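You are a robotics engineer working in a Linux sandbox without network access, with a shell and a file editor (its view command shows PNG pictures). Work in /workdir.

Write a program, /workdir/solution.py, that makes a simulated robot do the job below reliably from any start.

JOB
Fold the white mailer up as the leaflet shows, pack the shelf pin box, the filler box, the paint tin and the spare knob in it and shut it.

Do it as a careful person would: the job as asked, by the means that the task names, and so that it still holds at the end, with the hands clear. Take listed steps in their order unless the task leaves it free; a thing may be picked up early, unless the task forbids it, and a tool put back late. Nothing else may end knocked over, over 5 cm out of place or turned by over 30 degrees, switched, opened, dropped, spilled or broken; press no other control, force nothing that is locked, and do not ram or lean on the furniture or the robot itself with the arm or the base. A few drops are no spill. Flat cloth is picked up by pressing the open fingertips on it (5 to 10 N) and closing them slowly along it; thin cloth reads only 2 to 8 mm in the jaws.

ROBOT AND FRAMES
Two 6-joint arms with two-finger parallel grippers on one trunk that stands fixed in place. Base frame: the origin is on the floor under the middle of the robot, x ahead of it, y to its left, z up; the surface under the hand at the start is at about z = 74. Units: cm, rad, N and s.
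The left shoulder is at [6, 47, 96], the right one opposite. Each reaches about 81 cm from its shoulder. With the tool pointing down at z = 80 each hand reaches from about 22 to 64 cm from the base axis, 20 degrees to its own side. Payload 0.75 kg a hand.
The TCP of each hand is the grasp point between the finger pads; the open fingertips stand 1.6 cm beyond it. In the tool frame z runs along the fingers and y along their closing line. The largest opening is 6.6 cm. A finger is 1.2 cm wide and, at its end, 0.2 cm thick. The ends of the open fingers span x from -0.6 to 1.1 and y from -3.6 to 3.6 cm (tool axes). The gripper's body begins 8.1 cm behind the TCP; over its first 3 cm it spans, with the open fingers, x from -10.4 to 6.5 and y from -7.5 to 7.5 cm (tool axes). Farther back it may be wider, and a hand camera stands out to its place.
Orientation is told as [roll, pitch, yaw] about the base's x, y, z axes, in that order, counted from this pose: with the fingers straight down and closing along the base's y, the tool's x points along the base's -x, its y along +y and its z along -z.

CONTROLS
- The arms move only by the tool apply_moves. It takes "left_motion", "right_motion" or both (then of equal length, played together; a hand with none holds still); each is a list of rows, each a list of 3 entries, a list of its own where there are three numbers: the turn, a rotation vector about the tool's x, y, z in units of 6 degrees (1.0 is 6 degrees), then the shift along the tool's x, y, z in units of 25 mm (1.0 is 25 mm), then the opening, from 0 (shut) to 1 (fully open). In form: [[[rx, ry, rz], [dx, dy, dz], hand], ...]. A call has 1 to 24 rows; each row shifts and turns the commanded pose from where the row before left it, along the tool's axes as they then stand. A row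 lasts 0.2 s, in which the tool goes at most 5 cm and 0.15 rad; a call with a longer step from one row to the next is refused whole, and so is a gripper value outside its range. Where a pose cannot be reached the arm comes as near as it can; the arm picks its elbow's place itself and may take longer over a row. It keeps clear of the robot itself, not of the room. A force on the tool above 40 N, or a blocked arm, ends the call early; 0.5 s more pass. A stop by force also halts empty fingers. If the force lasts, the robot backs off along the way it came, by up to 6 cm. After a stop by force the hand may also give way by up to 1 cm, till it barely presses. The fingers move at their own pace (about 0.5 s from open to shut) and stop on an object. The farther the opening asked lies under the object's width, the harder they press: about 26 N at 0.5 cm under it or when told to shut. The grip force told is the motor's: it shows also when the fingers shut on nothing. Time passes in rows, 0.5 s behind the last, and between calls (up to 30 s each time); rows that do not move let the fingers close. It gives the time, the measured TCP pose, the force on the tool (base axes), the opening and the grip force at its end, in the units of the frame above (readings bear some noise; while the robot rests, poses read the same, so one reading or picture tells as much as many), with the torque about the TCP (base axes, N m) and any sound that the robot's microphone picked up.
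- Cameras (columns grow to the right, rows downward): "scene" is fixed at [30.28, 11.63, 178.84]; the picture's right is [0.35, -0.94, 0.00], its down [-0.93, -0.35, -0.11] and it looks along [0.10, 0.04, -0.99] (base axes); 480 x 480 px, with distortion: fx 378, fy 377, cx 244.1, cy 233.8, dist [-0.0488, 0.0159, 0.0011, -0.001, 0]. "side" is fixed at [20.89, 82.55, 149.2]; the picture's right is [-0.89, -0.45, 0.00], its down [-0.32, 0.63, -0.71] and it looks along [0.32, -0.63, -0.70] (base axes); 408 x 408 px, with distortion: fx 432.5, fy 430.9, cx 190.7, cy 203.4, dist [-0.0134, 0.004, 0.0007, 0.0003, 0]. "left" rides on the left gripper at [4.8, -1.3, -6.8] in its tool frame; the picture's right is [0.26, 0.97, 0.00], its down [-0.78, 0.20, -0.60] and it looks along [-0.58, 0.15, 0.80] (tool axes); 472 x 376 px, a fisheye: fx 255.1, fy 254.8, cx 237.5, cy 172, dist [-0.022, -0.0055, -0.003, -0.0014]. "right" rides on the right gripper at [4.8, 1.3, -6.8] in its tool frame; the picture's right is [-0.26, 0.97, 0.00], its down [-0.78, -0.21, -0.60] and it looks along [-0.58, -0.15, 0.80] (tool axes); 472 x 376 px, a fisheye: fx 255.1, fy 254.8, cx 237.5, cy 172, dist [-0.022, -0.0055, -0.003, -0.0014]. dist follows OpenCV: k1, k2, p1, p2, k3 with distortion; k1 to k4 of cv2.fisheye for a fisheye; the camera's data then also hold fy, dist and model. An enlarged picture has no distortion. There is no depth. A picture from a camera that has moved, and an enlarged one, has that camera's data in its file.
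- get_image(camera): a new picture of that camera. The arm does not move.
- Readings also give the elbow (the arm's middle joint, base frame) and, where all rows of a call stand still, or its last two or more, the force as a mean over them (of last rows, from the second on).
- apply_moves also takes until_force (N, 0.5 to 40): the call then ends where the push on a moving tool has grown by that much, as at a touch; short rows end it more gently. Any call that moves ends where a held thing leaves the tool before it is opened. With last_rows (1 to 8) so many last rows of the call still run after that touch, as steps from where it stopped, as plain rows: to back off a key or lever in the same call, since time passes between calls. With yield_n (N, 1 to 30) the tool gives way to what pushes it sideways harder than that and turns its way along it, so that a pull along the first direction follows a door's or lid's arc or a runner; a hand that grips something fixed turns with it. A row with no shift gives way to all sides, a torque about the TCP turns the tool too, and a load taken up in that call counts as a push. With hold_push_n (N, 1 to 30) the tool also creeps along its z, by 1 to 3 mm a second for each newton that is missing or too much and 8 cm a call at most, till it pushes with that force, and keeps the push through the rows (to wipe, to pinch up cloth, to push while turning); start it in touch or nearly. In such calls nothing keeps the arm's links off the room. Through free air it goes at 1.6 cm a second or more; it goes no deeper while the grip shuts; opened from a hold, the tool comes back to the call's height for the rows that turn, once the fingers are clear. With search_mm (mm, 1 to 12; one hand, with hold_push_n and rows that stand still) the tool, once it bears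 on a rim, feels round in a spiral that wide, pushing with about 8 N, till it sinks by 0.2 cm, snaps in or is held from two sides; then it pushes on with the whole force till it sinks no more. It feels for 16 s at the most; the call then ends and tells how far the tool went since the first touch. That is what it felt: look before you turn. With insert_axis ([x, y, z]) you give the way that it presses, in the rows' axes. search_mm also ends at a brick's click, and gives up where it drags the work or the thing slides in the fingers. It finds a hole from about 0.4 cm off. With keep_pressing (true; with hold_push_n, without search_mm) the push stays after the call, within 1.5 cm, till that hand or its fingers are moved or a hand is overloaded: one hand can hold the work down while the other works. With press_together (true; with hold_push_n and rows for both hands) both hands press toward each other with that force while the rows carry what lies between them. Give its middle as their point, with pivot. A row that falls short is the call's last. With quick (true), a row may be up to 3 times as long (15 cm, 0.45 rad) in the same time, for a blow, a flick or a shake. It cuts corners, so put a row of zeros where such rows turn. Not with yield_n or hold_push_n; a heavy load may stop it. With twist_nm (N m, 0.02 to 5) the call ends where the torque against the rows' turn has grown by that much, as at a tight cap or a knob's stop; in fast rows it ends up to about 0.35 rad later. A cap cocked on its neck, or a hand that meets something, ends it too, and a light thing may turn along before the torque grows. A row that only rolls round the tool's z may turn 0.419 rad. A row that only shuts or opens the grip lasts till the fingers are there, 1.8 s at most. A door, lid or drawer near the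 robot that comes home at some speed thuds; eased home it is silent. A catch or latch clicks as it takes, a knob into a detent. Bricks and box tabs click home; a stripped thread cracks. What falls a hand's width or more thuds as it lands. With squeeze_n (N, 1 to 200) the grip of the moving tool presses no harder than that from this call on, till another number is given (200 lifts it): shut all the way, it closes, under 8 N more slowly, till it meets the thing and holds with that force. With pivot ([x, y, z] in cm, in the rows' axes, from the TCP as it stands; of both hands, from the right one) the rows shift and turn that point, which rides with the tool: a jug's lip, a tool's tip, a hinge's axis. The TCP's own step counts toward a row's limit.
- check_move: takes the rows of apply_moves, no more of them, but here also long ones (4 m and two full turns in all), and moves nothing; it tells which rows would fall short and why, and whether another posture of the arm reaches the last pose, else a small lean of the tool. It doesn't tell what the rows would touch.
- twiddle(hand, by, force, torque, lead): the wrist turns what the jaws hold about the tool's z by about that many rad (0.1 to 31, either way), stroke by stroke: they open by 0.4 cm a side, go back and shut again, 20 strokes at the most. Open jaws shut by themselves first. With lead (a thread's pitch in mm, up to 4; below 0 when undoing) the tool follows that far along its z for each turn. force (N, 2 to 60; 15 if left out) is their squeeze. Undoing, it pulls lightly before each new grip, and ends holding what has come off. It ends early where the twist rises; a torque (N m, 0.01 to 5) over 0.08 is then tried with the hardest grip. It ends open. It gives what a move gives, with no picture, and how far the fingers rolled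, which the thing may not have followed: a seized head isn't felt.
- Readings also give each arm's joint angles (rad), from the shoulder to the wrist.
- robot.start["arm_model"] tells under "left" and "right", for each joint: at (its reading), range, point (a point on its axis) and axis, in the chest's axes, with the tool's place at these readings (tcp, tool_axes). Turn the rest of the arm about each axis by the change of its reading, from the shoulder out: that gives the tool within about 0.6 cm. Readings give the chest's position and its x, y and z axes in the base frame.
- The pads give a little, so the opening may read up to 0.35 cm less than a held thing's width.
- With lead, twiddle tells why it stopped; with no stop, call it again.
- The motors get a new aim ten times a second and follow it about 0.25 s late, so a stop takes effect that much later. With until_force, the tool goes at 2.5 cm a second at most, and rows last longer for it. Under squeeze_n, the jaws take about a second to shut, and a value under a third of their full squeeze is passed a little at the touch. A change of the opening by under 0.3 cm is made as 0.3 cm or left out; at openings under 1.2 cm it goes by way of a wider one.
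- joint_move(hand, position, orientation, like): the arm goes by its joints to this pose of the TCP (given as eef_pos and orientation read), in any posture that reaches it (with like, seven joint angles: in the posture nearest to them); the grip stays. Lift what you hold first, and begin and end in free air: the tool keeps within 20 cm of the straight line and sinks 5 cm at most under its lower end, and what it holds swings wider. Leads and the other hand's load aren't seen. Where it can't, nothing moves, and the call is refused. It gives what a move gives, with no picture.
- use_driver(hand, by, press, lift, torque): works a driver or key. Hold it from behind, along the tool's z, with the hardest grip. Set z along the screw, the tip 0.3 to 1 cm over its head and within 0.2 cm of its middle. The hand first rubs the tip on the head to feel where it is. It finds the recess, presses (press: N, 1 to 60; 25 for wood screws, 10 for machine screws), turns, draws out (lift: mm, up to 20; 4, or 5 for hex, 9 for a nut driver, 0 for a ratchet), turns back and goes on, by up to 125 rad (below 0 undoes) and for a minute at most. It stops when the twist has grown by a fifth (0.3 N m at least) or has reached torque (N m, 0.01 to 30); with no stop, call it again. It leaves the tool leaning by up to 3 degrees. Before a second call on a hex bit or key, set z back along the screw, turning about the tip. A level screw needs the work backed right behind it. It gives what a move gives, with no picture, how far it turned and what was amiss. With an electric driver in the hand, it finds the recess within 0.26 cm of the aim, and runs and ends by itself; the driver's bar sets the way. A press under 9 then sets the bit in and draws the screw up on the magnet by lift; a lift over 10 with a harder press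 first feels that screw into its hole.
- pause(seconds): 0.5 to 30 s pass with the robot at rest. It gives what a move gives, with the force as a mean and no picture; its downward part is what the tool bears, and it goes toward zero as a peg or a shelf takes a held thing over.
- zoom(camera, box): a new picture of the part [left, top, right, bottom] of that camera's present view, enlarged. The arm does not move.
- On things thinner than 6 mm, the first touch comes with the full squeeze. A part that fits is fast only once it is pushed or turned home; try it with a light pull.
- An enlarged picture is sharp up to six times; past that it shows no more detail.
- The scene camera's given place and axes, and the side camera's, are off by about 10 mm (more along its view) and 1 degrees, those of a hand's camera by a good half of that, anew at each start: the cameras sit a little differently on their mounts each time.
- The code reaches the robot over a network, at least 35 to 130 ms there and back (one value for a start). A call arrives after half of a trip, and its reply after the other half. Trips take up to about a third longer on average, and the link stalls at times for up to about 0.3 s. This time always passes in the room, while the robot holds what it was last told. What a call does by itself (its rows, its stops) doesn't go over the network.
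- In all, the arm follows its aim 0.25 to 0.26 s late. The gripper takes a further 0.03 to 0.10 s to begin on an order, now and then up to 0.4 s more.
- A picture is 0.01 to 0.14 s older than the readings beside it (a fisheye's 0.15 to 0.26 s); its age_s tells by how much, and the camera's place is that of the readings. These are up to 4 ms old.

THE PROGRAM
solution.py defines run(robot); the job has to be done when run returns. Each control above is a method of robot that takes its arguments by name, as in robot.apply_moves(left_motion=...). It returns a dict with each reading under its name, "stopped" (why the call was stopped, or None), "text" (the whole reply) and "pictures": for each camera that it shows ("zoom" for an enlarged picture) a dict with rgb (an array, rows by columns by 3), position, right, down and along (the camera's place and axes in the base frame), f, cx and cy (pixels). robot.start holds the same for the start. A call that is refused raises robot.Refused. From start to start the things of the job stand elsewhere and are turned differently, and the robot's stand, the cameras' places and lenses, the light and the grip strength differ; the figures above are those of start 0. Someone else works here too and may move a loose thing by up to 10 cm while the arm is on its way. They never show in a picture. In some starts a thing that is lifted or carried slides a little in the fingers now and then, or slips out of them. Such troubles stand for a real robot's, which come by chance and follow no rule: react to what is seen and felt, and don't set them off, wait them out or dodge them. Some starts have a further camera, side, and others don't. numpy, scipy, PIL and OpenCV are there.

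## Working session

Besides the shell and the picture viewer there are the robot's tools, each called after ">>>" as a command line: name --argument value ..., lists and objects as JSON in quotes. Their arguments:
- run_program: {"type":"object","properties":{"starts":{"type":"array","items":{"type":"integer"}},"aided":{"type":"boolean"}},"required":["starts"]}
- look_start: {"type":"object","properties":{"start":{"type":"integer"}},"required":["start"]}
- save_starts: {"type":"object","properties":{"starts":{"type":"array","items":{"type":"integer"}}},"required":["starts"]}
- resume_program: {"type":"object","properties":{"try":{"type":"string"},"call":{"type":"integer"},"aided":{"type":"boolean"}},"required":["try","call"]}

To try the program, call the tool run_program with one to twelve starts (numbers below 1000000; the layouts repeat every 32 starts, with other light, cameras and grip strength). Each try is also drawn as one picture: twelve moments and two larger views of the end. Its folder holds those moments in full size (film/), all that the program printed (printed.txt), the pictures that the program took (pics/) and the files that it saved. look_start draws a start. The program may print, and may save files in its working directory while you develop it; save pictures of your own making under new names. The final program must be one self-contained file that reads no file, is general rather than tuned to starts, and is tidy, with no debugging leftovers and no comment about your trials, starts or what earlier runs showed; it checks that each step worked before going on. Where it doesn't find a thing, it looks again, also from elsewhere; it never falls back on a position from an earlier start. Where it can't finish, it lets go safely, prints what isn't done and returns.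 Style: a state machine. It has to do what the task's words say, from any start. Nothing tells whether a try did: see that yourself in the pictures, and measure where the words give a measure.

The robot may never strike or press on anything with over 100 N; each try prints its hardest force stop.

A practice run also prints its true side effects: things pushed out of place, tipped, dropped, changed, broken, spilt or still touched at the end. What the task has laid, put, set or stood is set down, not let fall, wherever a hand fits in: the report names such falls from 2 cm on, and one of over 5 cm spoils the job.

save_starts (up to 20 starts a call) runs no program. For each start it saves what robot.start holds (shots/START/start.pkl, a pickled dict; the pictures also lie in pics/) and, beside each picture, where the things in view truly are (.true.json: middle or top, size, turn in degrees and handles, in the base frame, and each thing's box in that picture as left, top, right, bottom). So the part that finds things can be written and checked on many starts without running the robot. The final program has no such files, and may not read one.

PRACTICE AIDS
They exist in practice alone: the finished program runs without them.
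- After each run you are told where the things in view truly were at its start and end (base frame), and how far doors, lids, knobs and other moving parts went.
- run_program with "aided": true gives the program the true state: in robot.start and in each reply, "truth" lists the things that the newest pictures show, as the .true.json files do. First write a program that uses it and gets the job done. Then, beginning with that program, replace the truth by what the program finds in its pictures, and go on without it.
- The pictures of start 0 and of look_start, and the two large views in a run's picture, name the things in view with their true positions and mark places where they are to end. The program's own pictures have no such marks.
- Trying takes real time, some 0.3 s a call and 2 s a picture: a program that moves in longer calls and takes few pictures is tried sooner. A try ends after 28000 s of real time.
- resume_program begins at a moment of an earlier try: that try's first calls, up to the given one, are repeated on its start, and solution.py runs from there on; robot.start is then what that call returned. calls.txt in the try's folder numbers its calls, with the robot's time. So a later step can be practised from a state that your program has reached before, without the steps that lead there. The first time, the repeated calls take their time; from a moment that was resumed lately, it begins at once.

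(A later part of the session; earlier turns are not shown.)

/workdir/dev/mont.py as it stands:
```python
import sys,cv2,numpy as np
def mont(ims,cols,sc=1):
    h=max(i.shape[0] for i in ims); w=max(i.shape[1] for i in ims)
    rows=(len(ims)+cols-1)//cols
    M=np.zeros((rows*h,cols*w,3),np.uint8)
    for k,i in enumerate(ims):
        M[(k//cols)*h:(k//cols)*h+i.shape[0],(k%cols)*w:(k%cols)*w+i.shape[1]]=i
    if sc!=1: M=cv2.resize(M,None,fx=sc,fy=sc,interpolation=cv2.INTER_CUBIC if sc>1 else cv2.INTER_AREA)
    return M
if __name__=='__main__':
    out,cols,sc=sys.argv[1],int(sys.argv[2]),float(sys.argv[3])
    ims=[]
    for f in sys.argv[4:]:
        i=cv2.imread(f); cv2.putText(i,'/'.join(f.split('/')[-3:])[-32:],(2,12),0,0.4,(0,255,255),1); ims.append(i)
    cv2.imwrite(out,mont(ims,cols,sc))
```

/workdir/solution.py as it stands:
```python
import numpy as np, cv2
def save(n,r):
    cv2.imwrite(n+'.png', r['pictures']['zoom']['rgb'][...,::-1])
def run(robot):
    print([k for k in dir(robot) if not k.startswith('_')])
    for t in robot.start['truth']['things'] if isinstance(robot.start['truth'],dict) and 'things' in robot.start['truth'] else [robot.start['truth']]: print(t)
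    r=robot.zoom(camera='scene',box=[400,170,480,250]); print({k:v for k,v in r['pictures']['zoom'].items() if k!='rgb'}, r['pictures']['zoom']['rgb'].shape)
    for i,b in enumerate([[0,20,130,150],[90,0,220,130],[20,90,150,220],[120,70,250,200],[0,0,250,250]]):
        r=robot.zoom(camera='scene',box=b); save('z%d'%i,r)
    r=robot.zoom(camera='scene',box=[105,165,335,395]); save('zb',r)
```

View /workdir/tmp/a.png

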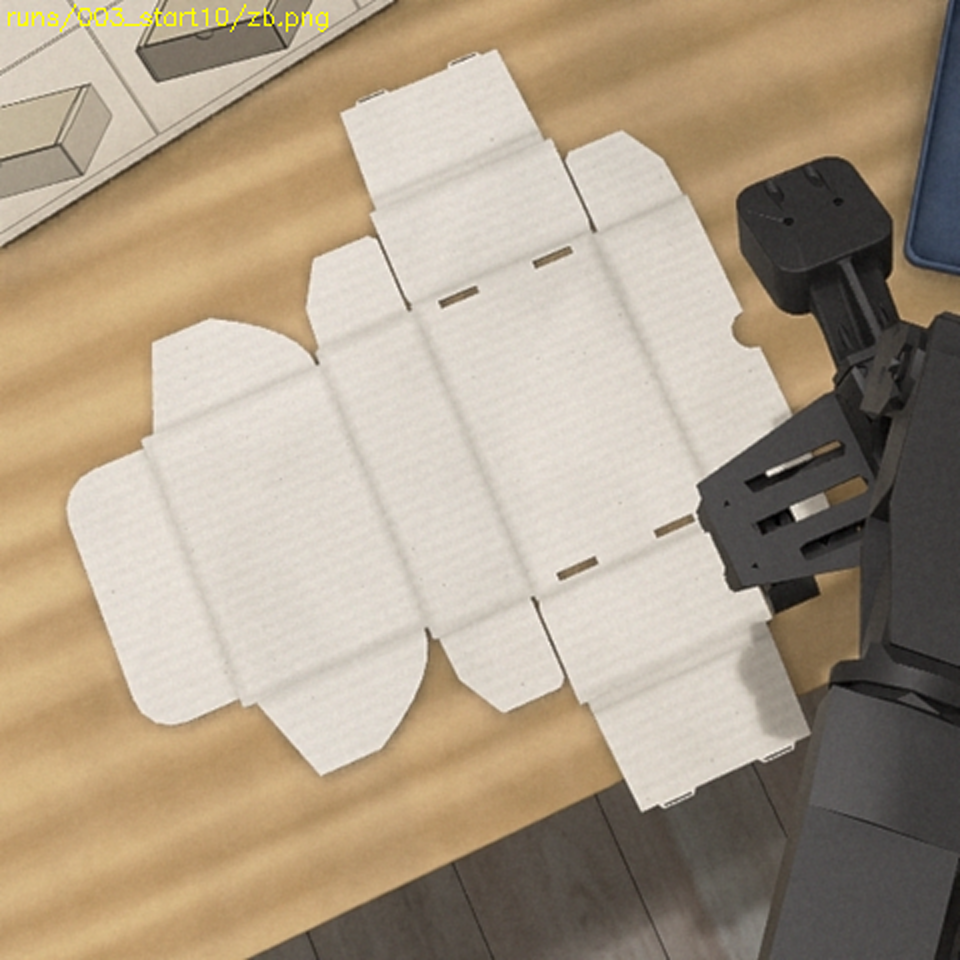

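View /workdir/runs/003_start10/film.png

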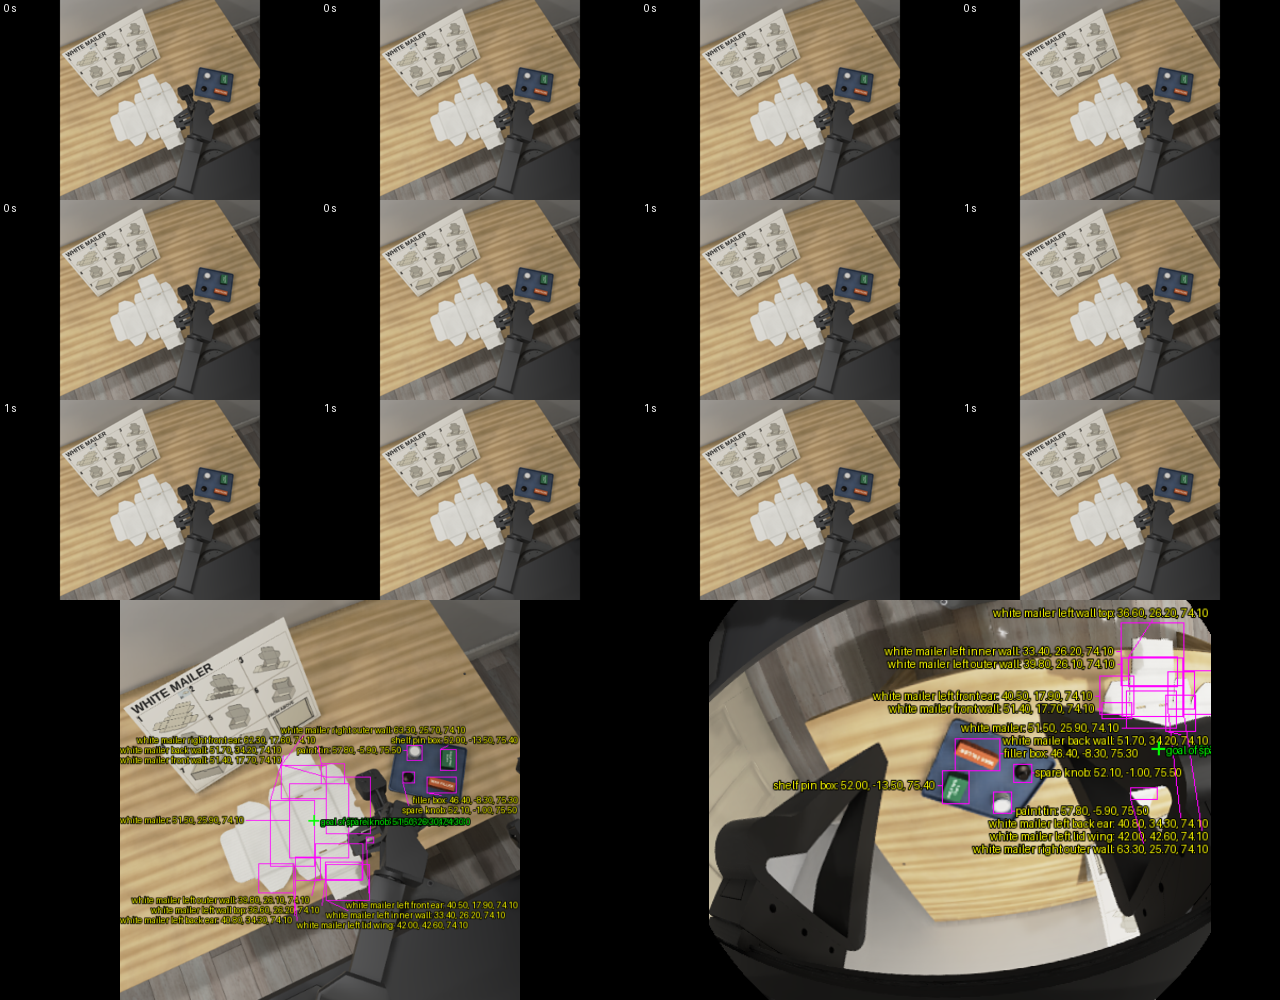

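```bash
cd /workdir; pip list 2>/dev/null | head -40
cat > dev/lib0.py <<'E'
import numpy as np, cv2, pickle, time
from scipy.spatial.transform import Rotation as Rot
np.set_printoptions(precision=2,suppress=True,linewidth=200)
R0=np.diag([-1.,1.,-1.])
def rv(v): return Rot.from_rotvec(np.asarray(v,float)).as_matrix()
def logr(R): return Rot.from_matrix(R).as_rotvec()
def rpy(o): return Rot.from_euler('xyz',o).as_matrix()@R0
def to_rpy(R): return Rot.from_matrix(R@R0.T).as_euler('xyz')
def Rz(a): return rv([0,0,a])
def unit(v): v=np.asarray(v,float); return v/np.linalg.norm(v)
def frame(z,y):
    z=unit(z); y=np.asarray(y,float); y=unit(y-z*(y@z)); return np.c_[np.cross(y,z),y,z]
D=np.pi/180
class Bot:
    def __init__(s,robot):
        s.r=robot; s.last=robot.start; s.n=0; s.truth={}
        s.take(robot.start)
        s.cp={h:s.p[h].copy() for h in s.p}; s.cR={h:s.R[h].copy() for h in s.p}
        s.g={h:min(1,robot.start[h+'_opening']/6.59) for h in s.p}
    def take(s,r):
        s.last=r
        if 'left_eef_pos' in r:
            s.p={h:np.array(r[h+'_eef_pos']) for h in('left','right')}
            s.R={h:rpy(r[h+'_orientation']) for h in('left','right')}
            s.F={h:np.array(r[h+'_wrist_force']) for h in('left','right')}
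            s.q={h:np.array(r[h+'_joint angles']) for h in('left','right')}
        for t in r.get('truth',[]): s.truth[t['name']]=t
    def path(s,h,way,v=3.0,w=0.12):
        p,R,g=s.cp[h],s.cR[h],s.g[h]; out=[]
        for wp in way:
            p1=p if wp[0] is None else np.asarray(wp[0],float); R1=R if wp[1] is None else wp[1]; g1=g if len(wp)<3 or wp[2] is None else wp[2]
            r=logr(R.T@R1); n=max(1,int(np.ceil(max(np.linalg.norm(p1-p)/v,np.linalg.norm(r)/w)-1e-6)))
            for k in range(1,n+1): out.append((p+(p1-p)*k/n,R@rv(r*k/n),g+(g1-g)*k/n))
            p,R,g=p1,R1,g1
        return out
    def play(s,paths,**kw):
        n=max(len(v) for v in paths.values())
        paths={h:v+[v[-1]]*(n-len(v)) for h,v in paths.items()}
        for i in range(0,n,24):
            a={}
            for h,v in paths.items():
                rows=[]
                for p,R,g in v[i:i+24]:
                    rows.append([list(map(float,logr(s.cR[h].T@R)/(6*D))),list(map(float,s.cR[h].T@(p-s.cp[h])/2.5)),float(np.clip(g,0,1))])
                    s.cp[h],s.cR[h],s.g[h]=p,R,g
                a[h+'_motion']=rows
            r=s.r.apply_moves(**a,**kw); s.n+=1; s.take(r)
            if r['stopped']: print('STOP',r['stopped']); break
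        return r
    def go(s,h,p=None,R=None,g=None,v=3.0,w=0.12,**kw):
        return s.play({h:s.path(h,[(p,R,g)],v,w)},**kw)
    def show(s,h,tag=''):
        print(tag,h,'p',s.p[h],'err',s.p[h]-s.cp[h],'rerr',logr(s.R[h]@s.cR[h].T)/D,'F',s.F[h],'op',s.last.get(h+'_opening'),'t',s.last.get('time'))
    def pic(s,cam,name=None,box=None):
        r=s.r.get_image(camera=cam) if box is None else s.r.zoom(camera=cam,box=[int(b) for b in box]); s.n+=1
        for t in r.get('truth',[]): s.truth[t['name']]=t
        P=r['pictures'][cam if box is None else 'zoom']
        if name: cv2.imwrite(name+'.png',P['rgb'][...,::-1])
        return P
E
cat > dev/e1.py <<'E'
def run(robot):
    b=Bot(robot)
    t=time.time()
    r=b.go('left'); print(r['text']); print(r.keys(), r['pictures'].keys()); print(time.time()-t)
    for i in range(2): b.go('left'); b.show('left','zero')
    p0=b.cp['left'].copy()
    for d in [(0,0,-5),(0,0,0),(0,0,0),(5,0,0),(0,5,0),(0,-.2,0),(0,-.2,0),(0,-.2,0),(0,0,.2),(0,0,.2),(0,0,.2),(0,0,.2),(0,0,.2),(0,0,.2),(0,0,5),(-.2,0,0),(-.2,0,0),(-.2,0,0),(-.2,0,0),(-5,0,0)]:
        b.go('left',b.cp['left']+d); b.show('left',str(d))
    b.go('left',p0); b.show('left','back')
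    print(time.time()-t)
    r=robot.get_image(camera='left'); print(r.keys(), r['text'][:300]); print(time.time()-t)
    print(robot.check_move(left_motion=[[[0,0,0],[-20,0,0],1]])['text'])
    print(robot.pause(seconds=1)['text'])
E
cat dev/lib0.py dev/e1.py > solution.py
```

```text
(no output)
```

>>> run_program --starts '[13]'

```text
start 13: the program ran to its end; ended at 21 s after 27 calls; force stops 0; side effects: none; picture: runs/004_start13/film.png
truly, at the start (base frame, cm): white mailer middle [43.0, 25.9, 74.1], turned -58.0 degrees; shelf pin box middle [39.9, -3.1, 75.4], turned -75.0 degrees; white mailer inside top [43.4, 26.1, 74.3], turned -58.0 degrees; filler box middle [40.6, -10.8, 75.3], turned 8.0 degrees; paint tin middle [30.5, -4.9, 75.5], turned -79.0 degrees; spare knob middle [31.5, -12.3, 75.5], turned -79.0 degrees; shallow blue tray middle [35.9, -7.6, 74.7], turned -79.0 degrees; white mailer front wall middle [36.0, 21.5, 74.1], turned to 0.0 degrees (shut 90.0, open 0.0); white mailer left front ear middle [30.3, 30.7, 74.1], turned to -0.0 degrees (shut 90.0, open 0.0); white mailer right front ear middle [41.9, 12.3, 74.1], turned to -0.0 degrees (shut 90.0, open 0.0); white mailer left outer wall middle [36.8, 35.8, 74.1], turned to -0.0 degrees (shut 90.0, open 0.0); white mailer right outer wall middle [49.3, 15.9, 74.1], turned to -0.0 degrees (shut 90.0, open 0.0); white mailer left wall top middle [35.1, 38.6, 74.1], turned to 0.0 degrees (shut 90.0, open 0.0); white mailer back wall middle [50.1, 30.3, 74.1], turned to -0.0 degrees (shut 90.0, open 0.0); white mailer right wall top middle [51.0, 13.2, 74.1], turned to 0.0 degrees (shut 90.0, open 0.0); white mailer left inner wall middle [33.4,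 41.3, 74.1], turned to 0.0 degrees (shut 90.0, open 0.0)
truly, at the end (base frame, cm): white mailer middle [43.0, 25.9, 74.1], turned -58.0 degrees; shelf pin box middle [39.9, -3.1, 75.4], turned -75.0 degrees; white mailer inside top [43.4, 26.1, 74.3], turned -58.0 degrees; filler box middle [40.6, -10.8, 75.3], turned 8.0 degrees; paint tin middle [30.5, -4.9, 75.5], turned -79.0 degrees; spare knob middle [31.5, -12.3, 75.5], turned -79.0 degrees; shallow blue tray middle [35.9, -7.6, 74.7], turned -79.0 degrees; white mailer front wall middle [36.0, 21.5, 74.1], turned to 0.0 degrees (shut 90.0, open 0.0); white mailer left front ear middle [30.3, 30.7, 74.1], turned to -0.0 degrees (shut 90.0, open 0.0); white mailer right front ear middle [41.9, 12.3, 74.1], turned to -0.0 degrees (shut 90.0, open 0.0); white mailer left outer wall middle [36.8, 35.8, 74.1], turned to -0.0 degrees (shut 90.0, open 0.0); white mailer right outer wall middle [49.3, 15.9, 74.1], turned to -0.0 degrees (shut 90.0, open 0.0); white mailer left wall top middle [35.1, 38.6, 74.1], turned to 0.0 degrees (shut 90.0, open 0.0); white mailer back wall middle [50.1, 30.3, 74.1], turned to -0.0 degrees (shut 90.0, open 0.0); white mailer right wall top middle [51.0, 13.2, 74.1], turned to 0.0 degrees (shut 90.0, open 0.0); white mailer left inner wall middle [33.4, 41.3, 74.1], turned to 0.0 degrees (shut 90.0, open 0.0)
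truly, parts that move: white mailer front wall turns from 90 (shut) to 0 (open) degrees: 0 at the start, 0 to 0 on the way, 0 at the end; white mailer left front ear turns from 90 (shut) to 0 (open) degrees: -0 at the start, -0 to -0 on the way, -0 at the end; white mailer right front ear turns from 90 (shut) to 0 (open) degrees: -0 at the start, -0 to -0 on the way, -0 at the end; white mailer left outer wall turns from 90 (shut) to 0 (open) degrees: -0 at the start, -0 to -0 on the way, -0 at the end; white mailer right outer wall turns from 90 (shut) to 0 (open) degrees: -0 at the start, -0 to -0 on the way, -0 at the end; white mailer left wall top turns from 90 (shut) to 0 (open) degrees: 0 at the start, 0 to 0 on the way, 0 at the end; white mailer back wall turns from 90 (shut) to 0 (open) degrees: -0 at the start, -0 to -0 on the way, -0 at the end; white mailer right wall top turns from 90 (shut) to 0 (open) degrees: 0 at the start, 0 to 0 on the way, 0 at the end
.  -4.5] op 6.59 t 9.7
(0, 0, 0.2) left p [ 40.61  26.65 100.57] err [ 0.    0.27 -0.65] rerr [0.4  0.86 0.11] F [-1.4  2.3 -3.3] op 6.59 t 10.6
(0, 0, 0.2) left p [ 40.65  26.65 100.79] err [ 0.04  0.27 -0.63] rerr [0.4  0.86 0.11] F [-1.3  2.2 -4.6] op 6.59 t 11.4
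(0, 0, 0.2) left p [ 40.66  26.62 100.95] err [ 0.05  0.24 -0.67] rerr [0.4  0.97 0.1 ] F [ 0.   1.4 -3.6] op 6.59 t 12.1
(0, 0, 0.2) left p [ 40.62  26.6  101.09] err [ 0.01  0.22 -0.73] rerr [0.4  0.97 0.1 ] F [-0.7  1.2 -4. ] op 6.59 t 12.9
(0, 0, 0.2) left p [ 40.62  26.63 101.2 ] err [ 0.01  0.25 -0.82] rerr [0.52 1.09 0.1 ] F [ 0.6  1.4 -3.7] op 6.59 t 13.7
(0, 0, 5) left p [ 40.71  26.56 106.18] err [ 0.1   0.18 -0.84] rerr [0.52 0.97 0.1 ] F [-0.1  1.  -3.7] op 6.59 t 14.6
(-0.2, 0, 0) left p [ 40.7   26.54 106.4 ] err [ 0.29  0.16 -0.62] rerr [0.4  0.86 0.11] F [ 6.2 -1.7  0.7] op 6.59 t 15.4
(-0.2, 0, 0) left p [ 40.58  26.47 106.62] err [ 0.37  0.09 -0.4 ] rerr [0.23 0.57 0.11] F [ 7.3 -4.3  2.8] op 6.59 t 16.1
(-0.2, 0, 0) left p [ 40.33  26.44 106.65] err [ 0.32  0.06 -0.37] rerr [0.23 0.57 0.11] F [ 8.7 -5.1  2.8] op 6.59 t 16.9
(-0.2, 0, 0) left p [ 40.22  26.48 106.61] err [ 0.41  0.1  -0.41] rerr [0.23 0.57 0.11] F [ 9.  -4.   3.4] op 6.59 t 17.7
(-5, 0, 0) left p [ 35.18  26.27 106.82] err [ 0.37 -0.11 -0.2 ] rerr [ 0.12  0.29 -0.06] F [ 7.3 -4.4  3.5] op 6.59 t 18.6
back left p [ 35.58  22.2  105.79] err [-0.03  0.22 -0.03] rerr [ 0.23  0.17 -0.06] F [-5.4  6.  -3.4] op 6.59 t 19.6
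12.107219696044922
dict_keys(['stopped', 'text', 'taken', 'pictures']) taken
12.679088115692139
left hand would fall short: row 1 (row 1: the arm is stretched; short by 33.7 cm and 0.0 rad; no clear posture reaches the last pose from here)
time: 21.2
left_eef_pos: [35.61, 22.18, 105.8]
left_orientation: [0.016, 0.019, -0.001]
left_wrist_force: [-5.1, 5.7, -4.0]
left_mean force: [-5.75, 5.55, -3.72]
left_torque: [0.01, 0.11, -0.08]
left_opening: 6.59
left_grasp_force: 0.0
left_joint angles: [0.696, 0.108, 0.0, 1.443, 0.002, 1.614, 0.693]
left_elbow: [13.0, 41.09, 125.18]
right_eef_pos: [27.84, -7.39, 103.65]
right_orientation: [-0.023, 0.012, 0.003]
right_wrist_force: [-0.6, -1.2, -0.7]
right_mean force: [-0.57, -0.64, -0.36]
right_torque: [-0.1, 0.03, 0.0]
right_opening: 6.59
right_grasp_force: 0.1
right_joint angles: [1.068, 0.347, 0.0, 1.176, 0.0, 1.644, 1.063]
right_elbow: [13.58, -33.22, 122.19]
chest position: [0.01, -0.01, 96.0]
chest axes: [[1.0, 0.0, 0.0], [0.0, 1.0, 0.0], [0.0, 0.0, 1.0]]
```

```bash
cd /workdir; sed -n '18,34p' runs/004_start13/printed.txt | cut -c1-700; ls runs/004_start13/pics; python3 -m pip list 2>/dev/null | head -30; python3 -V; which gcc g++ cc
```

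```text
right_joint angles: [1.068, 0.347, 0.0, 1.176, 0.0, 1.644, 1.063]
right_elbow: [13.58, -33.22, 122.19]
left joints allow a turn about the tool's z of: [3.665, -2.269]
chest position: [0.01, -0.01, 96.0]
chest axes: [[1.0, 0.0, 0.0], [0.0, 1.0, 0.0], [0.0, 0.0, 1.0]]
dict_keys(['stopped', 'text', 'time', 'left_eef_pos', 'left_orientation', 'left_wrist_force', 'left_mean force', 'left_torque', 'left_opening', 'left_grasp_force', 'left_joint angles', 'left_elbow', 'right_eef_pos', 'right_orientation', 'right_wrist_force', 'right_mean force', 'right_torque', 'right_opening', 'right_grasp_force', 'right_joint angles', 'right_elbow', "left joints allow a turn about the tool's z of", 'chest position', 'chest axes', 'pictures']) dict_keys([])
0.5188257694244385
zero left p [ 35.58  22.03 105.82] err [-0.03  0.05  0.  ] rerr [ 0.11  0.11 -0.  ] F [-1.9  1.9 -2.4] op 6.59 t 1.5
zero left p [ 35.58  22.03 105.82] err [-0.03  0.05  0.  ] rerr [ 0.11  0.11 -0.  ] F [-1.9  2.2 -2.3] op 6.59 t 2.3
(0, 0, -5) left p [ 35.67  21.92 101.48] err [ 0.06 -0.06  0.66] rerr [-0.4  -0.4   0.01] F [0.4 0.9 1.3] op 6.59 t 3.3
(0, 0, 0) left p [ 35.69  21.93 101.43] err [ 0.08 -0.05  0.61] rerr [-0.4  -0.51  0.  ] F [-0.4  0.5  3.3] op 6.59 t 4.0
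(0, 0, 0) left p [ 35.69  21.93 101.43] err [ 0.08 -0.05  0.61] rerr [-0.4  -0.51  0.  ] F [ 0.7 -0.9  2.9] op 6.59 t 4.8
(5, 0, 0) left p [ 40.26  21.91 100.81] err [-0.35 -0.07 -0.01] rerr [0.11 0.17 0.23] F [-7.5  4.9 -3.4] op 6.59 t 5.8
(0, 5, 0) left p [ 40.75  26.61 100.47] err [ 0.14 -0.37 -0.35] rerr [0.23 0.57 0.22] F [ 8.  -6.   1.7] op 6.59 t 6.7
(0, -0.2, 0) left p [ 40.74  26.62 100.44] err [ 0.13 -0.16 -0.38] rerr [0.23 0.57 0.22] F [ 8.3 -4.7  1.6] op 6.59 t 7.5
(0, -0.2, 0) left p [ 40.74  26.62 100.44] err [ 0.13  0.04 -0.38] rerr [0.23 0.57 0.22] F [ 3.3 -1.5 -1.3] op 6.59 t 8.2
(0, -0.2, 0) left p [ 40.74  26.62 100.44] err [ 0.13  0.24 -0.38] rerr [0.23 0.57 0.22] F [ 1.2  0.  -0.8] op 6.59 t 9.0
000_left.json
000_left.png
000_right.json
000_right.png
000_scene.json
000_scene.png
000_side.json
000_side.png
028_left.json
028_left.png
Python 3.13.15which: no gcc in (/usr/local/sbin:/usr/local/bin:/usr/sbin:/usr/bin:/sbin:/bin)
which: no g++ in (/usr/local/sbin:/usr/local/bin:/usr/sbin:/usr/bin:/sbin:/bin)
which: no cc in (/usr/local/sbin:/usr/local/bin:/usr/sbin:/usr/bin:/sbin:/bin)
```

```bash
cd /workdir; cat > /tmp/k.py <<'E'
import pickle,numpy as np,sys
sys.path.insert(0,'dev')
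from lib0 import *
np.set_printoptions(precision=3,suppress=True,linewidth=200)
for s in range(6):
  d=pickle.load(open(f'shots/{s}/start.pkl','rb'))
  for h in ('left','right'):
    m=d['arm_model'][h]; q=np.array(m['at']); P=np.array(m['point']); A=np.array(m['axis']); p=np.array(m['tcp']); R=np.array(m['tool_axes']).T
    # go to zero
    for j in range(6,-1,-1):
        if j==2: continue
        T=rv(-q[j]*unit(A[j])); 
        for k in range(j+1,7): P[k]=P[j]+T@(P[k]-P[j]); A[k]=T@A[k]
        p=P[j]+T@(p-P[j]); R=T@R
    print(s,h,d['chest position'],P[[1,3,4,5,6]].ravel(),p)
    if s==0: print(A,R,m['range'])
E
python3 /tmp/k.py
```

```text
0 left [0.01, -0.01, 95.98] [ 6.    47.     0.    11.961 46.999 29.997 11.958 47.003 49.994 11.957 46.998 59.991 11.953 47.004 70.464] [11.949 47.008 79.966]
[[ 0.  0. -1.]
 [-0.  1.  0.]
 [ 0.  0.  0.]
 [-0.  1.  0.]
 [-0. -0. -1.]
 [-0.  1. -0.]
 [-0. -0. -1.]] [[ 1.     0.001 -0.001]
 [-0.001  1.     0.   ]
 [ 0.001 -0.     1.   ]] [[-3.05433, 3.05433], [-1.81514, 1.22173], [0.0, 0.0], [0.03491, 3.10669], [-3.05433, 3.05433], [-1.8326, 2.19911], [-3.05433, 3.05433]]
0 right [0.01, -0.01, 95.98] [  6.    -47.      0.     11.957 -47.005  29.998  11.956 -46.998  49.999  11.96  -46.997  59.994  11.962 -47.     70.467] [ 11.952 -46.992  79.96 ]
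[[ 0.  0.  1.]
 [-0.  1.  0.]
 [ 0.  0.  0.]
 [-0.  1.  0.]
 [ 0. -0.  1.]
 [-0.  1. -0.]
 [ 0.  0.  1.]] [[ 1.    -0.001 -0.001]
 [ 0.001  1.     0.   ]
 [ 0.001 -0.     1.   ]] [[-3.05433, 3.05433], [-1.81514, 1.22173], [0.0, 0.0], [0.03491, 3.10669], [-3.05433, 3.05433], [-1.8326, 2.19911], [-3.05433, 3.05433]]
1 left [0.0, 0.01, 96.0] [ 6.    47.     0.    11.952 47.    29.998 11.947 47.002 50.003 11.946 47.005 59.999 11.946 47.001 70.471] [11.935 46.997 79.973]
1 right [0.0, 0.01, 96.0] [  6.    -47.      0.     11.95  -46.998  29.998  11.95  -46.997  50.     11.95  -47.001  60.003  11.949 -46.993  70.477] [ 11.939 -46.998  79.979]
2 left [-0.0, -0.0, 96.01] [ 6.    47.    -0.    11.959 46.998 29.997 11.96  47.003 49.996 11.955 47.002 59.992 11.955 46.997 70.465] [11.946 46.998 79.967]
2 right [-0.0, -0.0, 96.01] [  6.    -47.      0.     11.955 -47.005  29.997  11.949 -46.996  49.994  11.955 -46.998  60.001  11.964 -46.999  70.475] [ 11.957 -46.993  79.977]
3 left [0.01, 0.01, 96.0] [ 6.    47.    -0.    11.95  47.001 30.005 11.954 46.996 50.01  11.957 46.997 60.011 11.961 46.997 70.483] [11.953 46.995 79.985]
3 right [0.01, 0.01, 96.0] [  6.    -47.     -0.     11.954 -47.004  30.     11.961 -46.998  49.996  11.961 -47.     59.997  11.961 -47.004  70.47 ] [ 11.961 -47.004  79.973]
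4 left [0.0, 0.0, 96.01] [ 6.    47.     0.    11.955 47.004 30.002 11.963 46.996 50.008 11.958 47.003 60.006 11.956 46.998 70.489] [11.956 47.006 79.981]
4 right [0.0, 0.0, 96.01] [  6.    -47.      0.     11.952 -46.999  30.003  11.955 -46.997  50.004  11.956 -47.007  60.007  11.959 -47.004  70.48 ] [ 11.95  -47.001  79.983]
5 left [-0.0, -0.01, 96.01] [ 6.    47.     0.    11.955 47.    29.997 11.958 46.999 50.002 11.951 47.002 59.996 11.948 47.    70.478] [11.945 46.998 79.98 ]
5 right [-0.0, -0.01, 96.01] [  6.    -47.     -0.     11.952 -47.005  30.002  11.952 -47.001  50.004  11.951 -47.003  60.001  11.95  -47.002  70.475] [ 11.944 -47.001  79.977]
```

```bash
cd /workdir; cat >> dev/lib0.py <<'E'
SH={'left':np.array([6,47,96.]),'right':np.array([6,-47,96.])}
SG={'left':np.array([-1,1,1,-1,1,-1.]),'right':np.ones(6)}
L1=np.hypot(5.955,30); PH=np.arctan2(5.955,30); L2=30.; L3=19.98
def Ry(a): return rv([0,a,0])
def joints(h,read): return np.asarray(read)[[0,1,3,4,5,6]]*SG[h]
def fk(h,q):
    A=Rz(q[0]); W=SH[h]+A@(L1*np.array([np.sin(q[1]+PH),0,np.cos(q[1]+PH)])+L2*np.array([np.sin(q[1]+q[2]),0,np.cos(q[1]+q[2])]))
    R=A@Ry(q[1]+q[2])@Rz(q[3])@Ry(q[4])@Rz(q[5]); return W+L3*R[:,2],R
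def ik(h,p,R):
    d=p-L3*R[:,2]-SH[h]; a1=np.arctan2(d[1],d[0]); r=np.hypot(d[0],d[1]); n=np.hypot(r,d[2])
    c=(n*n-L1*L1-L2*L2)/(2*L1*L2)
    if abs(c)>1: return None
    e=np.arccos(c); u=np.arctan2(r,d[2])-np.arctan2(L2*np.sin(e),L1+L2*np.cos(e))
    M=(Rz(a1)@Ry(u+e)).T@R
    return np.array([a1,u-PH,e+PH,np.arctan2(M[1,2],M[0,2]),np.arccos(np.clip(M[2,2],-1,1)),np.arctan2(M[2,1],-M[2,0])])
def jac(h,q):
    p,R=fk(h,q); J=np.zeros((6,6))
    for j in range(6):
        e=np.zeros(6); e[j]=1e-5; p1,R1=fk(h,q+e); J[:3,j]=(p1-p)/1e-5; J[3:,j]=logr(R1@R.T)/1e-5
    return J
E
cat > dev/e1.py <<'E'
def run(robot):
    b=Bot(robot); rng=np.random.default_rng(0); log=[]
    c={'left':np.array([38,25,92.]),'right':np.array([38,-22,92.])}
    for k in range(60):
        paths={}
        for h in c:
            if k%3==0:
                p=c[h]+rng.uniform(-1,1,3)*[8,8,4]; R=rv(rng.uniform(-1,1,3)*[.3,.3,.6])@R0
            elif k%3==1:
                p=b.cp[h]+rng.uniform(-1,1,3)*2; R=rv(rng.uniform(-1,1,3)*.08)@b.cR[h]
            else: p,R=b.cp[h],b.cR[h]
            paths[h]=b.path(h,[(p,R)],v=1.5,w=.06)
        r=b.play(paths)
        log.append({h:(ik(h,b.cp[h],b.cR[h]),ik(h,b.p[h],b.R[h]),joints(h,b.q[h]),np.array(r.get(h+'_mean force',b.F[h])),r[h+'_torque']) for h in c})
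    pickle.dump(log,open('log.pkl','wb'))
E
cat dev/lib0.py dev/e1.py > solution.py
```

```text
(no output)
```

>>> run_program --starts '[13,10]'

```text
start 13: the program ran to its end; ended at 102 s after 60 calls; force stops 0; side effects: none; picture: runs/005_start13/film.png
truly, at the start (base frame, cm): white mailer middle [43.0, 25.9, 74.1], turned -58.0 degrees; shelf pin box middle [39.9, -3.1, 75.4], turned -75.0 degrees; white mailer inside top [43.4, 26.1, 74.3], turned -58.0 degrees; filler box middle [40.6, -10.8, 75.3], turned 8.0 degrees; paint tin middle [30.5, -4.9, 75.5], turned -79.0 degrees; spare knob middle [31.5, -12.3, 75.5], turned -79.0 degrees; shallow blue tray middle [35.9, -7.6, 74.7], turned -79.0 degrees; white mailer front wall middle [36.0, 21.5, 74.1], turned to 0.0 degrees (shut 90.0, open 0.0); white mailer left front ear middle [30.3, 30.7, 74.1], turned to -0.0 degrees (shut 90.0, open 0.0); white mailer right front ear middle [41.9, 12.3, 74.1], turned to -0.0 degrees (shut 90.0, open 0.0); white mailer left outer wall middle [36.8, 35.8, 74.1], turned to -0.0 degrees (shut 90.0, open 0.0); white mailer right outer wall middle [49.3, 15.9, 74.1], turned to -0.0 degrees (shut 90.0, open 0.0); white mailer left wall top middle [35.1, 38.6, 74.1], turned to 0.0 degrees (shut 90.0, open 0.0); white mailer back wall middle [50.1, 30.3, 74.1], turned to -0.0 degrees (shut 90.0, open 0.0); white mailer right wall top middle [51.0, 13.2, 74.1], turned to 0.0 degrees (shut 90.0, open 0.0); white mailer left inner wall middle [33.4, 41.3, 74.1], turned to 0.0 degrees (shut 90.0, open 0.0)
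truly, at the end (base frame, cm): white mailer middle [43.0, 25.9, 74.1], turned -58.0 degrees; shelf pin box middle [39.9, -3.1, 75.4], turned -75.0 degrees; white mailer inside top [43.4, 26.1, 74.3], turned -58.0 degrees; filler box middle [40.6, -10.8, 75.3], turned 8.0 degrees; paint tin middle [30.5, -4.9, 75.5], turned -79.0 degrees; spare knob middle [31.5, -12.3, 75.5], turned -79.0 degrees; white mailer back wall middle [50.1, 30.3, 74.1], turned to -0.0 degrees (shut 90.0, open 0.0); white mailer front wall middle [36.0, 21.5, 74.1], turned to 0.0 degrees (shut 90.0, open 0.0); white mailer right outer wall middle [49.3, 15.9, 74.1], turned to -0.0 degrees (shut 90.0, open 0.0); white mailer right back ear middle [55.7, 21.0, 74.1], turned to 0.0 degrees (shut 90.0, open 0.0); white mailer right front ear middle [41.9, 12.3, 74.1], turned to -0.0 degrees (shut 90.0, open 0.0); white mailer right wall top middle [51.0, 13.2, 74.1], turned to 0.0 degrees (shut 90.0, open 0.0); white mailer left outer wall middle [36.8, 35.8, 74.1], turned to -0.0 degrees (shut 90.0, open 0.0); white mailer left back ear middle [44.2, 39.4, 74.1], turned to 0.0 degrees (shut 90.0, open 0.0); white mailer right inner wall middle [52.7, 10.5, 74.1], turned to 0.0 degrees (shut 90.0, open 0.0); white mailer lid middle [57.0, 34.6, 74.1], turned to -0.0 degrees (shut 90.0, open 0.0)
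truly, parts that move: white mailer front wall turns from 90 (shut) to 0 (open) degrees: 0 at the start, 0 to 0 on the way, 0 at the end; white mailer left front ear turns from 90 (shut) to 0 (open) degrees: -0 at the start, -0 to -0 on the way, -0 at the end; white mailer right front ear turns from 90 (shut) to 0 (open) degrees: -0 at the start, -0 to -0 on the way, -0 at the end; white mailer left outer wall turns from 90 (shut) to 0 (open) degrees: -0 at the start, -0 to -0 on the way, -0 at the end; white mailer right outer wall turns from 90 (shut) to 0 (open) degrees: -0 at the start, -0 to -0 on the way, -0 at the end; white mailer left wall top turns from 90 (shut) to 0 (open) degrees: 0 at the start, 0 to 0 on the way, 0 at the end; white mailer back wall turns from 90 (shut) to 0 (open) degrees: -0 at the start, -0 to -0 on the way, -0 at the end; white mailer right wall top turns from 90 (shut) to 0 (open) degrees: 0 at the start, 0 to 0 on the way, 0 at the end

start 10: the program ran to its end; ended at 103 s after 60 calls; force stops 0; side effects: none; picture: runs/005_start10/film.png
truly, at the start (base frame, cm): white mailer middle [51.5, 25.9, 74.1], turned -1.0 degrees; shelf pin box middle [52.0, -13.5, 75.4], turned 147.0 degrees; white mailer inside top [51.5, 26.3, 74.3], turned -1.0 degrees; filler box middle [46.4, -8.3, 75.3], turned -130.0 degrees; paint tin middle [57.8, -5.9, 75.5], turned 143.0 degrees; spare knob middle [52.1, -1.0, 75.5], turned 143.0 degrees; white mailer left front ear middle [40.5, 17.9, 74.1], turned to -0.0 degrees (shut 90.0, open 0.0); white mailer left outer wall middle [39.8, 26.1, 74.1], turned to -0.0 degrees (shut 90.0, open 0.0); white mailer left wall top middle [36.6, 26.2, 74.1], turned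 to -0.0 degrees (shut 90.0, open 0.0); white mailer left inner wall middle [33.4, 26.2, 74.1], turned to -0.0 degrees (shut 90.0, open 0.0); white mailer front wall middle [51.4, 17.7, 74.1], turned to 0.0 degrees (shut 90.0, open 0.0); white mailer left back ear middle [40.8, 34.3, 74.1], turned to 0.0 degrees (shut 90.0, open 0.0); white mailer back wall middle [51.7, 34.2, 74.1], turned to -0.0 degrees (shut 90.0, open 0.0); white mailer right front ear middle [62.3, 17.6, 74.1], turned to -0.0 degrees (shut 90.0, open 0.0); white mailer left lid wing middle [42.0, 42.6, 74.1], turned to 0.0 degrees (shut 90.0, open 0.0); white mailer right outer wall middle [63.3, 25.7, 74.1], turned to -0.0 degrees (shut 90.0, open 0.0)
truly, at the end (base frame, cm): white mailer middle [51.5, 25.9, 74.1], turned -1.0 degrees; shelf pin box middle [52.0, -13.5, 75.4], turned 147.0 degrees; white mailer inside top [51.5, 26.3, 74.3], turned -1.0 degrees; filler box middle [46.4, -8.3, 75.3], turned -130.0 degrees; paint tin middle [57.8, -5.9, 75.5], turned 143.0 degrees; spare knob middle [52.1, -1.0, 75.5], turned 143.0 degrees; white mailer left outer wall middle [39.8, 26.1, 74.1], turned to -0.0 degrees (shut 90.0, open 0.0); white mailer left front ear middle [40.5, 17.9, 74.1], turned to -0.0 degrees (shut 90.0, open 0.0); white mailer left wall top middle [36.6, 26.2, 74.1], turned to -0.0 degrees (shut 90.0, open 0.0); white mailer front wall middle [51.4, 17.7, 74.1], turned to 0.0 degrees (shut 90.0, open 0.0); white mailer left back ear middle [40.8, 34.3, 74.1], turned to 0.0 degrees (shut 90.0, open 0.0); white mailer back wall middle [51.7, 34.2, 74.1], turned to -0.0 degrees (shut 90.0, open 0.0); white mailer left inner wall middle [33.4, 26.2, 74.1], turned to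 -0.0 degrees (shut 90.0, open 0.0); white mailer right outer wall middle [63.3, 25.7, 74.1], turned to -0.0 degrees (shut 90.0, open 0.0); white mailer left lid wing middle [42.0, 42.6, 74.1], turned to 0.0 degrees (shut 90.0, open 0.0); white mailer right front ear middle [62.3, 17.6, 74.1], turned to -0.0 degrees (shut 90.0, open 0.0)
truly, parts that move: white mailer left front ear turns from 90 (shut) to 0 (open) degrees: -0 at the start, -0 to -0 on the way, -0 at the end; white mailer left outer wall turns from 90 (shut) to 0 (open) degrees: -0 at the start, -0 to -0 on the way, -0 at the end; white mailer left wall top turns from 90 (shut) to 0 (open) degrees: -0 at the start, -0 to -0 on the way, -0 at the end; white mailer left inner wall turns from 90 (shut) to 0 (open) degrees: -0 at the start, -0 to -0 on the way, -0 at the end; white mailer front wall turns from 90 (shut) to 0 (open) degrees: 0 at the start, 0 to 0 on the way, 0 at the end; white mailer left back ear turns from 90 (shut) to 0 (open) degrees: 0 at the start, 0 to 0 on the way, 0 at the end; white mailer back wall turns from 90 (shut) to 0 (open) degrees: -0 at the start, -0 to -0 on the way, -0 at the end; white mailer right front ear turns from 90 (shut) to 0 (open) degrees: -0 at the start, -0 to -0 on the way, -0 at the end
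```

```bash
cd /workdir; cat > /tmp/k.py <<'E'
import pickle,numpy as np,sys
sys.path.insert(0,'dev')
from lib0 import *
np.set_printoptions(precision=1,suppress=True,linewidth=200)
for s in (13,10):
  L=pickle.load(open(f'runs/005_start{s}/log.pkl','rb'))
  for h in ('left','right'):
    qc=np.array([l[h][0] for l in L]); qp=np.array([l[h][1] for l in L]); qm=np.array([l[h][2] for l in L]); F=np.array([l[h][3] for l in L])
    print(s,h,'ik-vs-read',np.abs(qp-qm).max(0)*1e3)
    e=(qm-qc)*1e3; dq=np.diff(qc,axis=0,prepend=qc[:1])*1e3
    if s==13 and h=='left':
        for k in range(3,18): print(dq[k],e[k],F[k])
    for j in range(6):
        up=e[dq[:,j]>30,j]; dn=e[dq[:,j]<-30,j]
        print('  j',j,'up %.1f+-%.1f dn %.1f+-%.1f'%(up.mean(),up.std(),dn.mean(),dn.std()),end=';')
    print()
    # force vs err : tau=J^T F
    T=np.array([jac(h,qm[k]).T@np.r_[F[k]/100,L[k][h][4]] for k in range(len(L))])
    print('  kp',[(round(np.polyfit(e[2::3,j]/1e3,T[2::3,j],1)[0],1),round(np.polyfit(e[2::3,j]/1e3,T[2::3,j],1)[1],2),round(np.corrcoef(e[2::3,j],T[2::3,j])[0,1],2)) for j in range(6)])
E
python3 /tmp/k.py | sed 's/np.float64//g'
```

```text
13 left ik-vs-read [1.9 1.7 2.2 3.  2.3 2.8]
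[-195.6   14.2 -287.4  591.2  539.7  -85. ] [ 8.  -1.8  4.3 -9.  -3.1 -9.7] [-7.1  5.9 -1.9]
[ 32.9 -52.6  20.6  -7.2  18.7  68.1] [-4.9 14.8 -2.3 -1.7 -5.8 -6.7] [ 7.9 -6.8 -0.2]
[0. 0. 0. 0. 0. 0.] [-4.9 14.8 -2.3 -1.7 -5.8 -6.7] [ 7.8 -7.   0.2]
[ 187.5 -340.7  592.  -319.4 -322.   939.4] [-7.4  9.6 -9.3  2.7 -1.8 -8.1] [ 6.3 -5.1 -0.4]
[-49.3  11.6  39.6   8.3 -88.  -67.3] [ 5.9 -2.1 -6.9 -5.6  2.2 10.3] [ 3.  -0.3  2.7]
[0. 0. 0. 0. 0. 0.] [ 5.9 -2.1 -3.9 -4.6 -0.8  8.3] [ 2.6 -0.2  2. ]
[  108.2    42.1   -47.4   101.5  -127.  -1026.3] [ -4.2  -9.2  15.5 -11.1  -6.8  15.5] [-6.4  1.6  0.3]
[ -30.   -52.3   32.5   96.7  -13.  -109.1] [  7.8   8.1  -3.1 -11.8  -1.8  14.6] [ 7.4 -2.2 -1.4]
[0. 0. 0. 0. 0. 0.] [  7.8   8.1  -3.1 -11.8  -1.8  14.6] [ 6.3 -1.7 -0.9]
[-191.8  -95.    43.   178.6  137.2  699.3] [ 7.6  5.1 -0.1 -5.4 -7.  -2.7] [ 5.4 -3.3 -1.8]
[ 42.1 -89.5  71.6 -78.4 -16.7 148.7] [-9.5  3.6  1.3 -3.  -9.3 -4.3] [ 5.2 -5.  -0.1]
[0. 0. 0. 0. 0. 0.] [-8.5  2.6  1.3 -4.  -9.3 -2.3] [ 4.7 -5.   0.1]
[-145.7  206.3 -238.4   11.5 -112.9 -244.8] [  5.3 -10.7  12.7  -7.5  -1.4   6.5] [-3.4  4.4 -0.7]
[ 50.   52.1 -41.3 -51.4  15.1  49.2] [-6.7 -9.8 10.9  0.9 -0.5 -2.7] [-6.8  4.1 -1.5]
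[0. 0. 0. 0. 0. 0.] [-6.7 -9.8 10.9 -1.1 -0.5 -2.7] [-6.2  3.6 -1.2]
  j 0 up -4.6+-2.2 dn 7.2+-2.1;  j 1 up -6.3+-3.4 dn 12.7+-5.6;  j 2 up -7.0+-4.6 dn 8.0+-4.5;  j 3 up -11.0+-5.1 dn -4.2+-5.0;  j 4 up -3.0+-3.6 dn 1.6+-4.6;  j 5 up -0.3+-5.4 dn 12.3+-7.5;
  kp [((48.2), (-0.17), (0.77)), ((-9.7), (0.32), (-0.28)), ((260.4), (-0.13), (0.84)), ((-7.2), (-0.05), (-0.22)), ((44.6), (0.09), (0.14)), ((8.0), (-0.07), (0.69))]
13 right ik-vs-read [1.7 3.  2.2 3.2 3.3 5.1]
  j 0 up -5.0+-1.7 dn 3.2+-1.7;  j 1 up -7.0+-3.0 dn 12.1+-6.8;  j 2 up -5.9+-5.1 dn 8.8+-6.2;  j 3 up 10.2+-2.7 dn 12.0+-3.3;  j 4 up -3.9+-5.4 dn 1.0+-5.0;  j 5 up -13.0+-3.9 dn -2.0+-4.1;
  kp [((27.9), (0.01), (0.37)), ((-17.9), (0.45), (-0.27)), ((224.7), (-0.07), (0.74)), ((16.0), (-0.19), (0.24)), ((-34.6), (0.31), (-0.11)), ((9.0), (0.06), (0.75))]
10 left ik-vs-read [1.6 1.6 2.6 2.3 2.5 3.7]
  j 0 up -2.5+-2.2 dn 6.5+-1.9;  j 1 up -8.7+-3.6 dn 11.3+-5.5;  j 2 up -7.7+-3.0 dn 8.3+-4.2;  j 3 up -12.4+-5.5 dn -4.8+-5.5;  j 4 up -1.1+-3.2 dn 5.1+-3.2;  j 5 up 1.6+-5.0 dn 15.0+-7.0;
  kp [((42.8), (-0.16), (0.65)), ((-17.3), (0.37), (-0.47)), ((293.1), (-0.02), (0.88)), ((-1.8), (0.02), (-0.08)), ((26.8), (0.02), (0.07)), ((6.5), (-0.08), (0.64))]
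10 right ik-vs-read [1.7 2.  2.3 3.2 2.9 5.7]
  j 0 up -7.3+-1.9 dn 1.7+-1.9;  j 1 up -7.6+-3.1 dn 13.6+-5.4;  j 2 up -7.8+-3.2 dn 8.9+-5.9;  j 3 up 11.6+-3.0 dn 13.5+-4.4;  j 4 up -4.2+-3.6 dn 3.6+-4.8;  j 5 up -15.7+-4.9 dn -3.5+-3.2;
  kp [((27.1), (0.07), (0.4)), ((-8.2), (0.48), (-0.15)), ((257.5), (-0.01), (0.83)), ((7.4), (-0.1), (0.12)), ((-75.8), (0.45), (-0.24)), ((12.2), (0.09), (0.76))]
```

```bash
cd /workdir; cat >> dev/lib0.py <<'E'
def proj(P,X):
    X=np.asarray(X,float).reshape(-1,3)-P['position']; x,y,z=X@P['right'],X@P['down'],X@P['along']
    m=P.get('model'); k=P.get('dist')
    if m=='fisheye':
        r=np.hypot(x,y)+1e-9; t=np.arctan2(r,z); t2=t*t; sc=t*(1+t2*(k[0]+t2*(k[1]+t2*(k[2]+t2*k[3]))))/r; u,v=x*sc,y*sc
    else:
        u,v=x/z,y/z
        if m=='radial':
            r2=u*u+v*v; g=1+r2*(k[0]+r2*(k[1]+r2*k[4])); u,v=u*g+2*k[2]*u*v+k[3]*(r2+2*u*u),v*g+k[2]*(r2+2*v*v)+2*k[3]*u*v
    return np.c_[P['cx']+P['f']*u,P['cy']+P.get('fy',P['f'])*v]
def boxat(P,X,half):
    u,v=proj(P,X)[0]; H,W=P['rgb'].shape[:2]; u=np.clip(u,half,W-half); v=np.clip(v,half,H-half); return [u-half,v-half,u+half,v+half]
E
cat > dev/e1.py <<'E'
def run(robot):
    b=Bot(robot); S=robot.start['pictures']; out=[]
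    c=np.array([38,12,98.])
    # right camera looks level toward +y
    cam=frame([0,1,0],[-1,0,0])
    al=np.array([-.58,-.15,.8]); 
    Rr=frame([0.2,0.85,0.45],[-1,0,0])
    for t in (-.6,):
        z=unit([0.15,np.cos(t),np.sin(t)]); Rr=frame(z,[-1,0,0])
        if Rr[2,0]>0: Rr=frame(z,[1,0,0])
    b.play({'left':b.path('left',[(c,R0,1)]),'right':b.path('right',[(np.array([36,-6,92]),Rr,1)])})
    for yaw,g in((0,1),(90,1),(90,0),(0,0)):
        b.go('left',c,Rz(yaw*D)@R0,g); b.go('left')
        P=b.pic('right'); Z=b.pic('right',None,boxat(P,b.p['left']+[0,0,4],90)); L=b.pic('left')
        Z2=b.pic('side',None,boxat(S['side'],b.p['left']+[0,0,8],80))
        out.append((P,Z,L,Z2,b.p['left'],b.R['left']))
    pickle.dump(out,open('log.pkl','wb'))
E
cat dev/lib0.py dev/e1.py > solution.py
```

```text
(no output)
```

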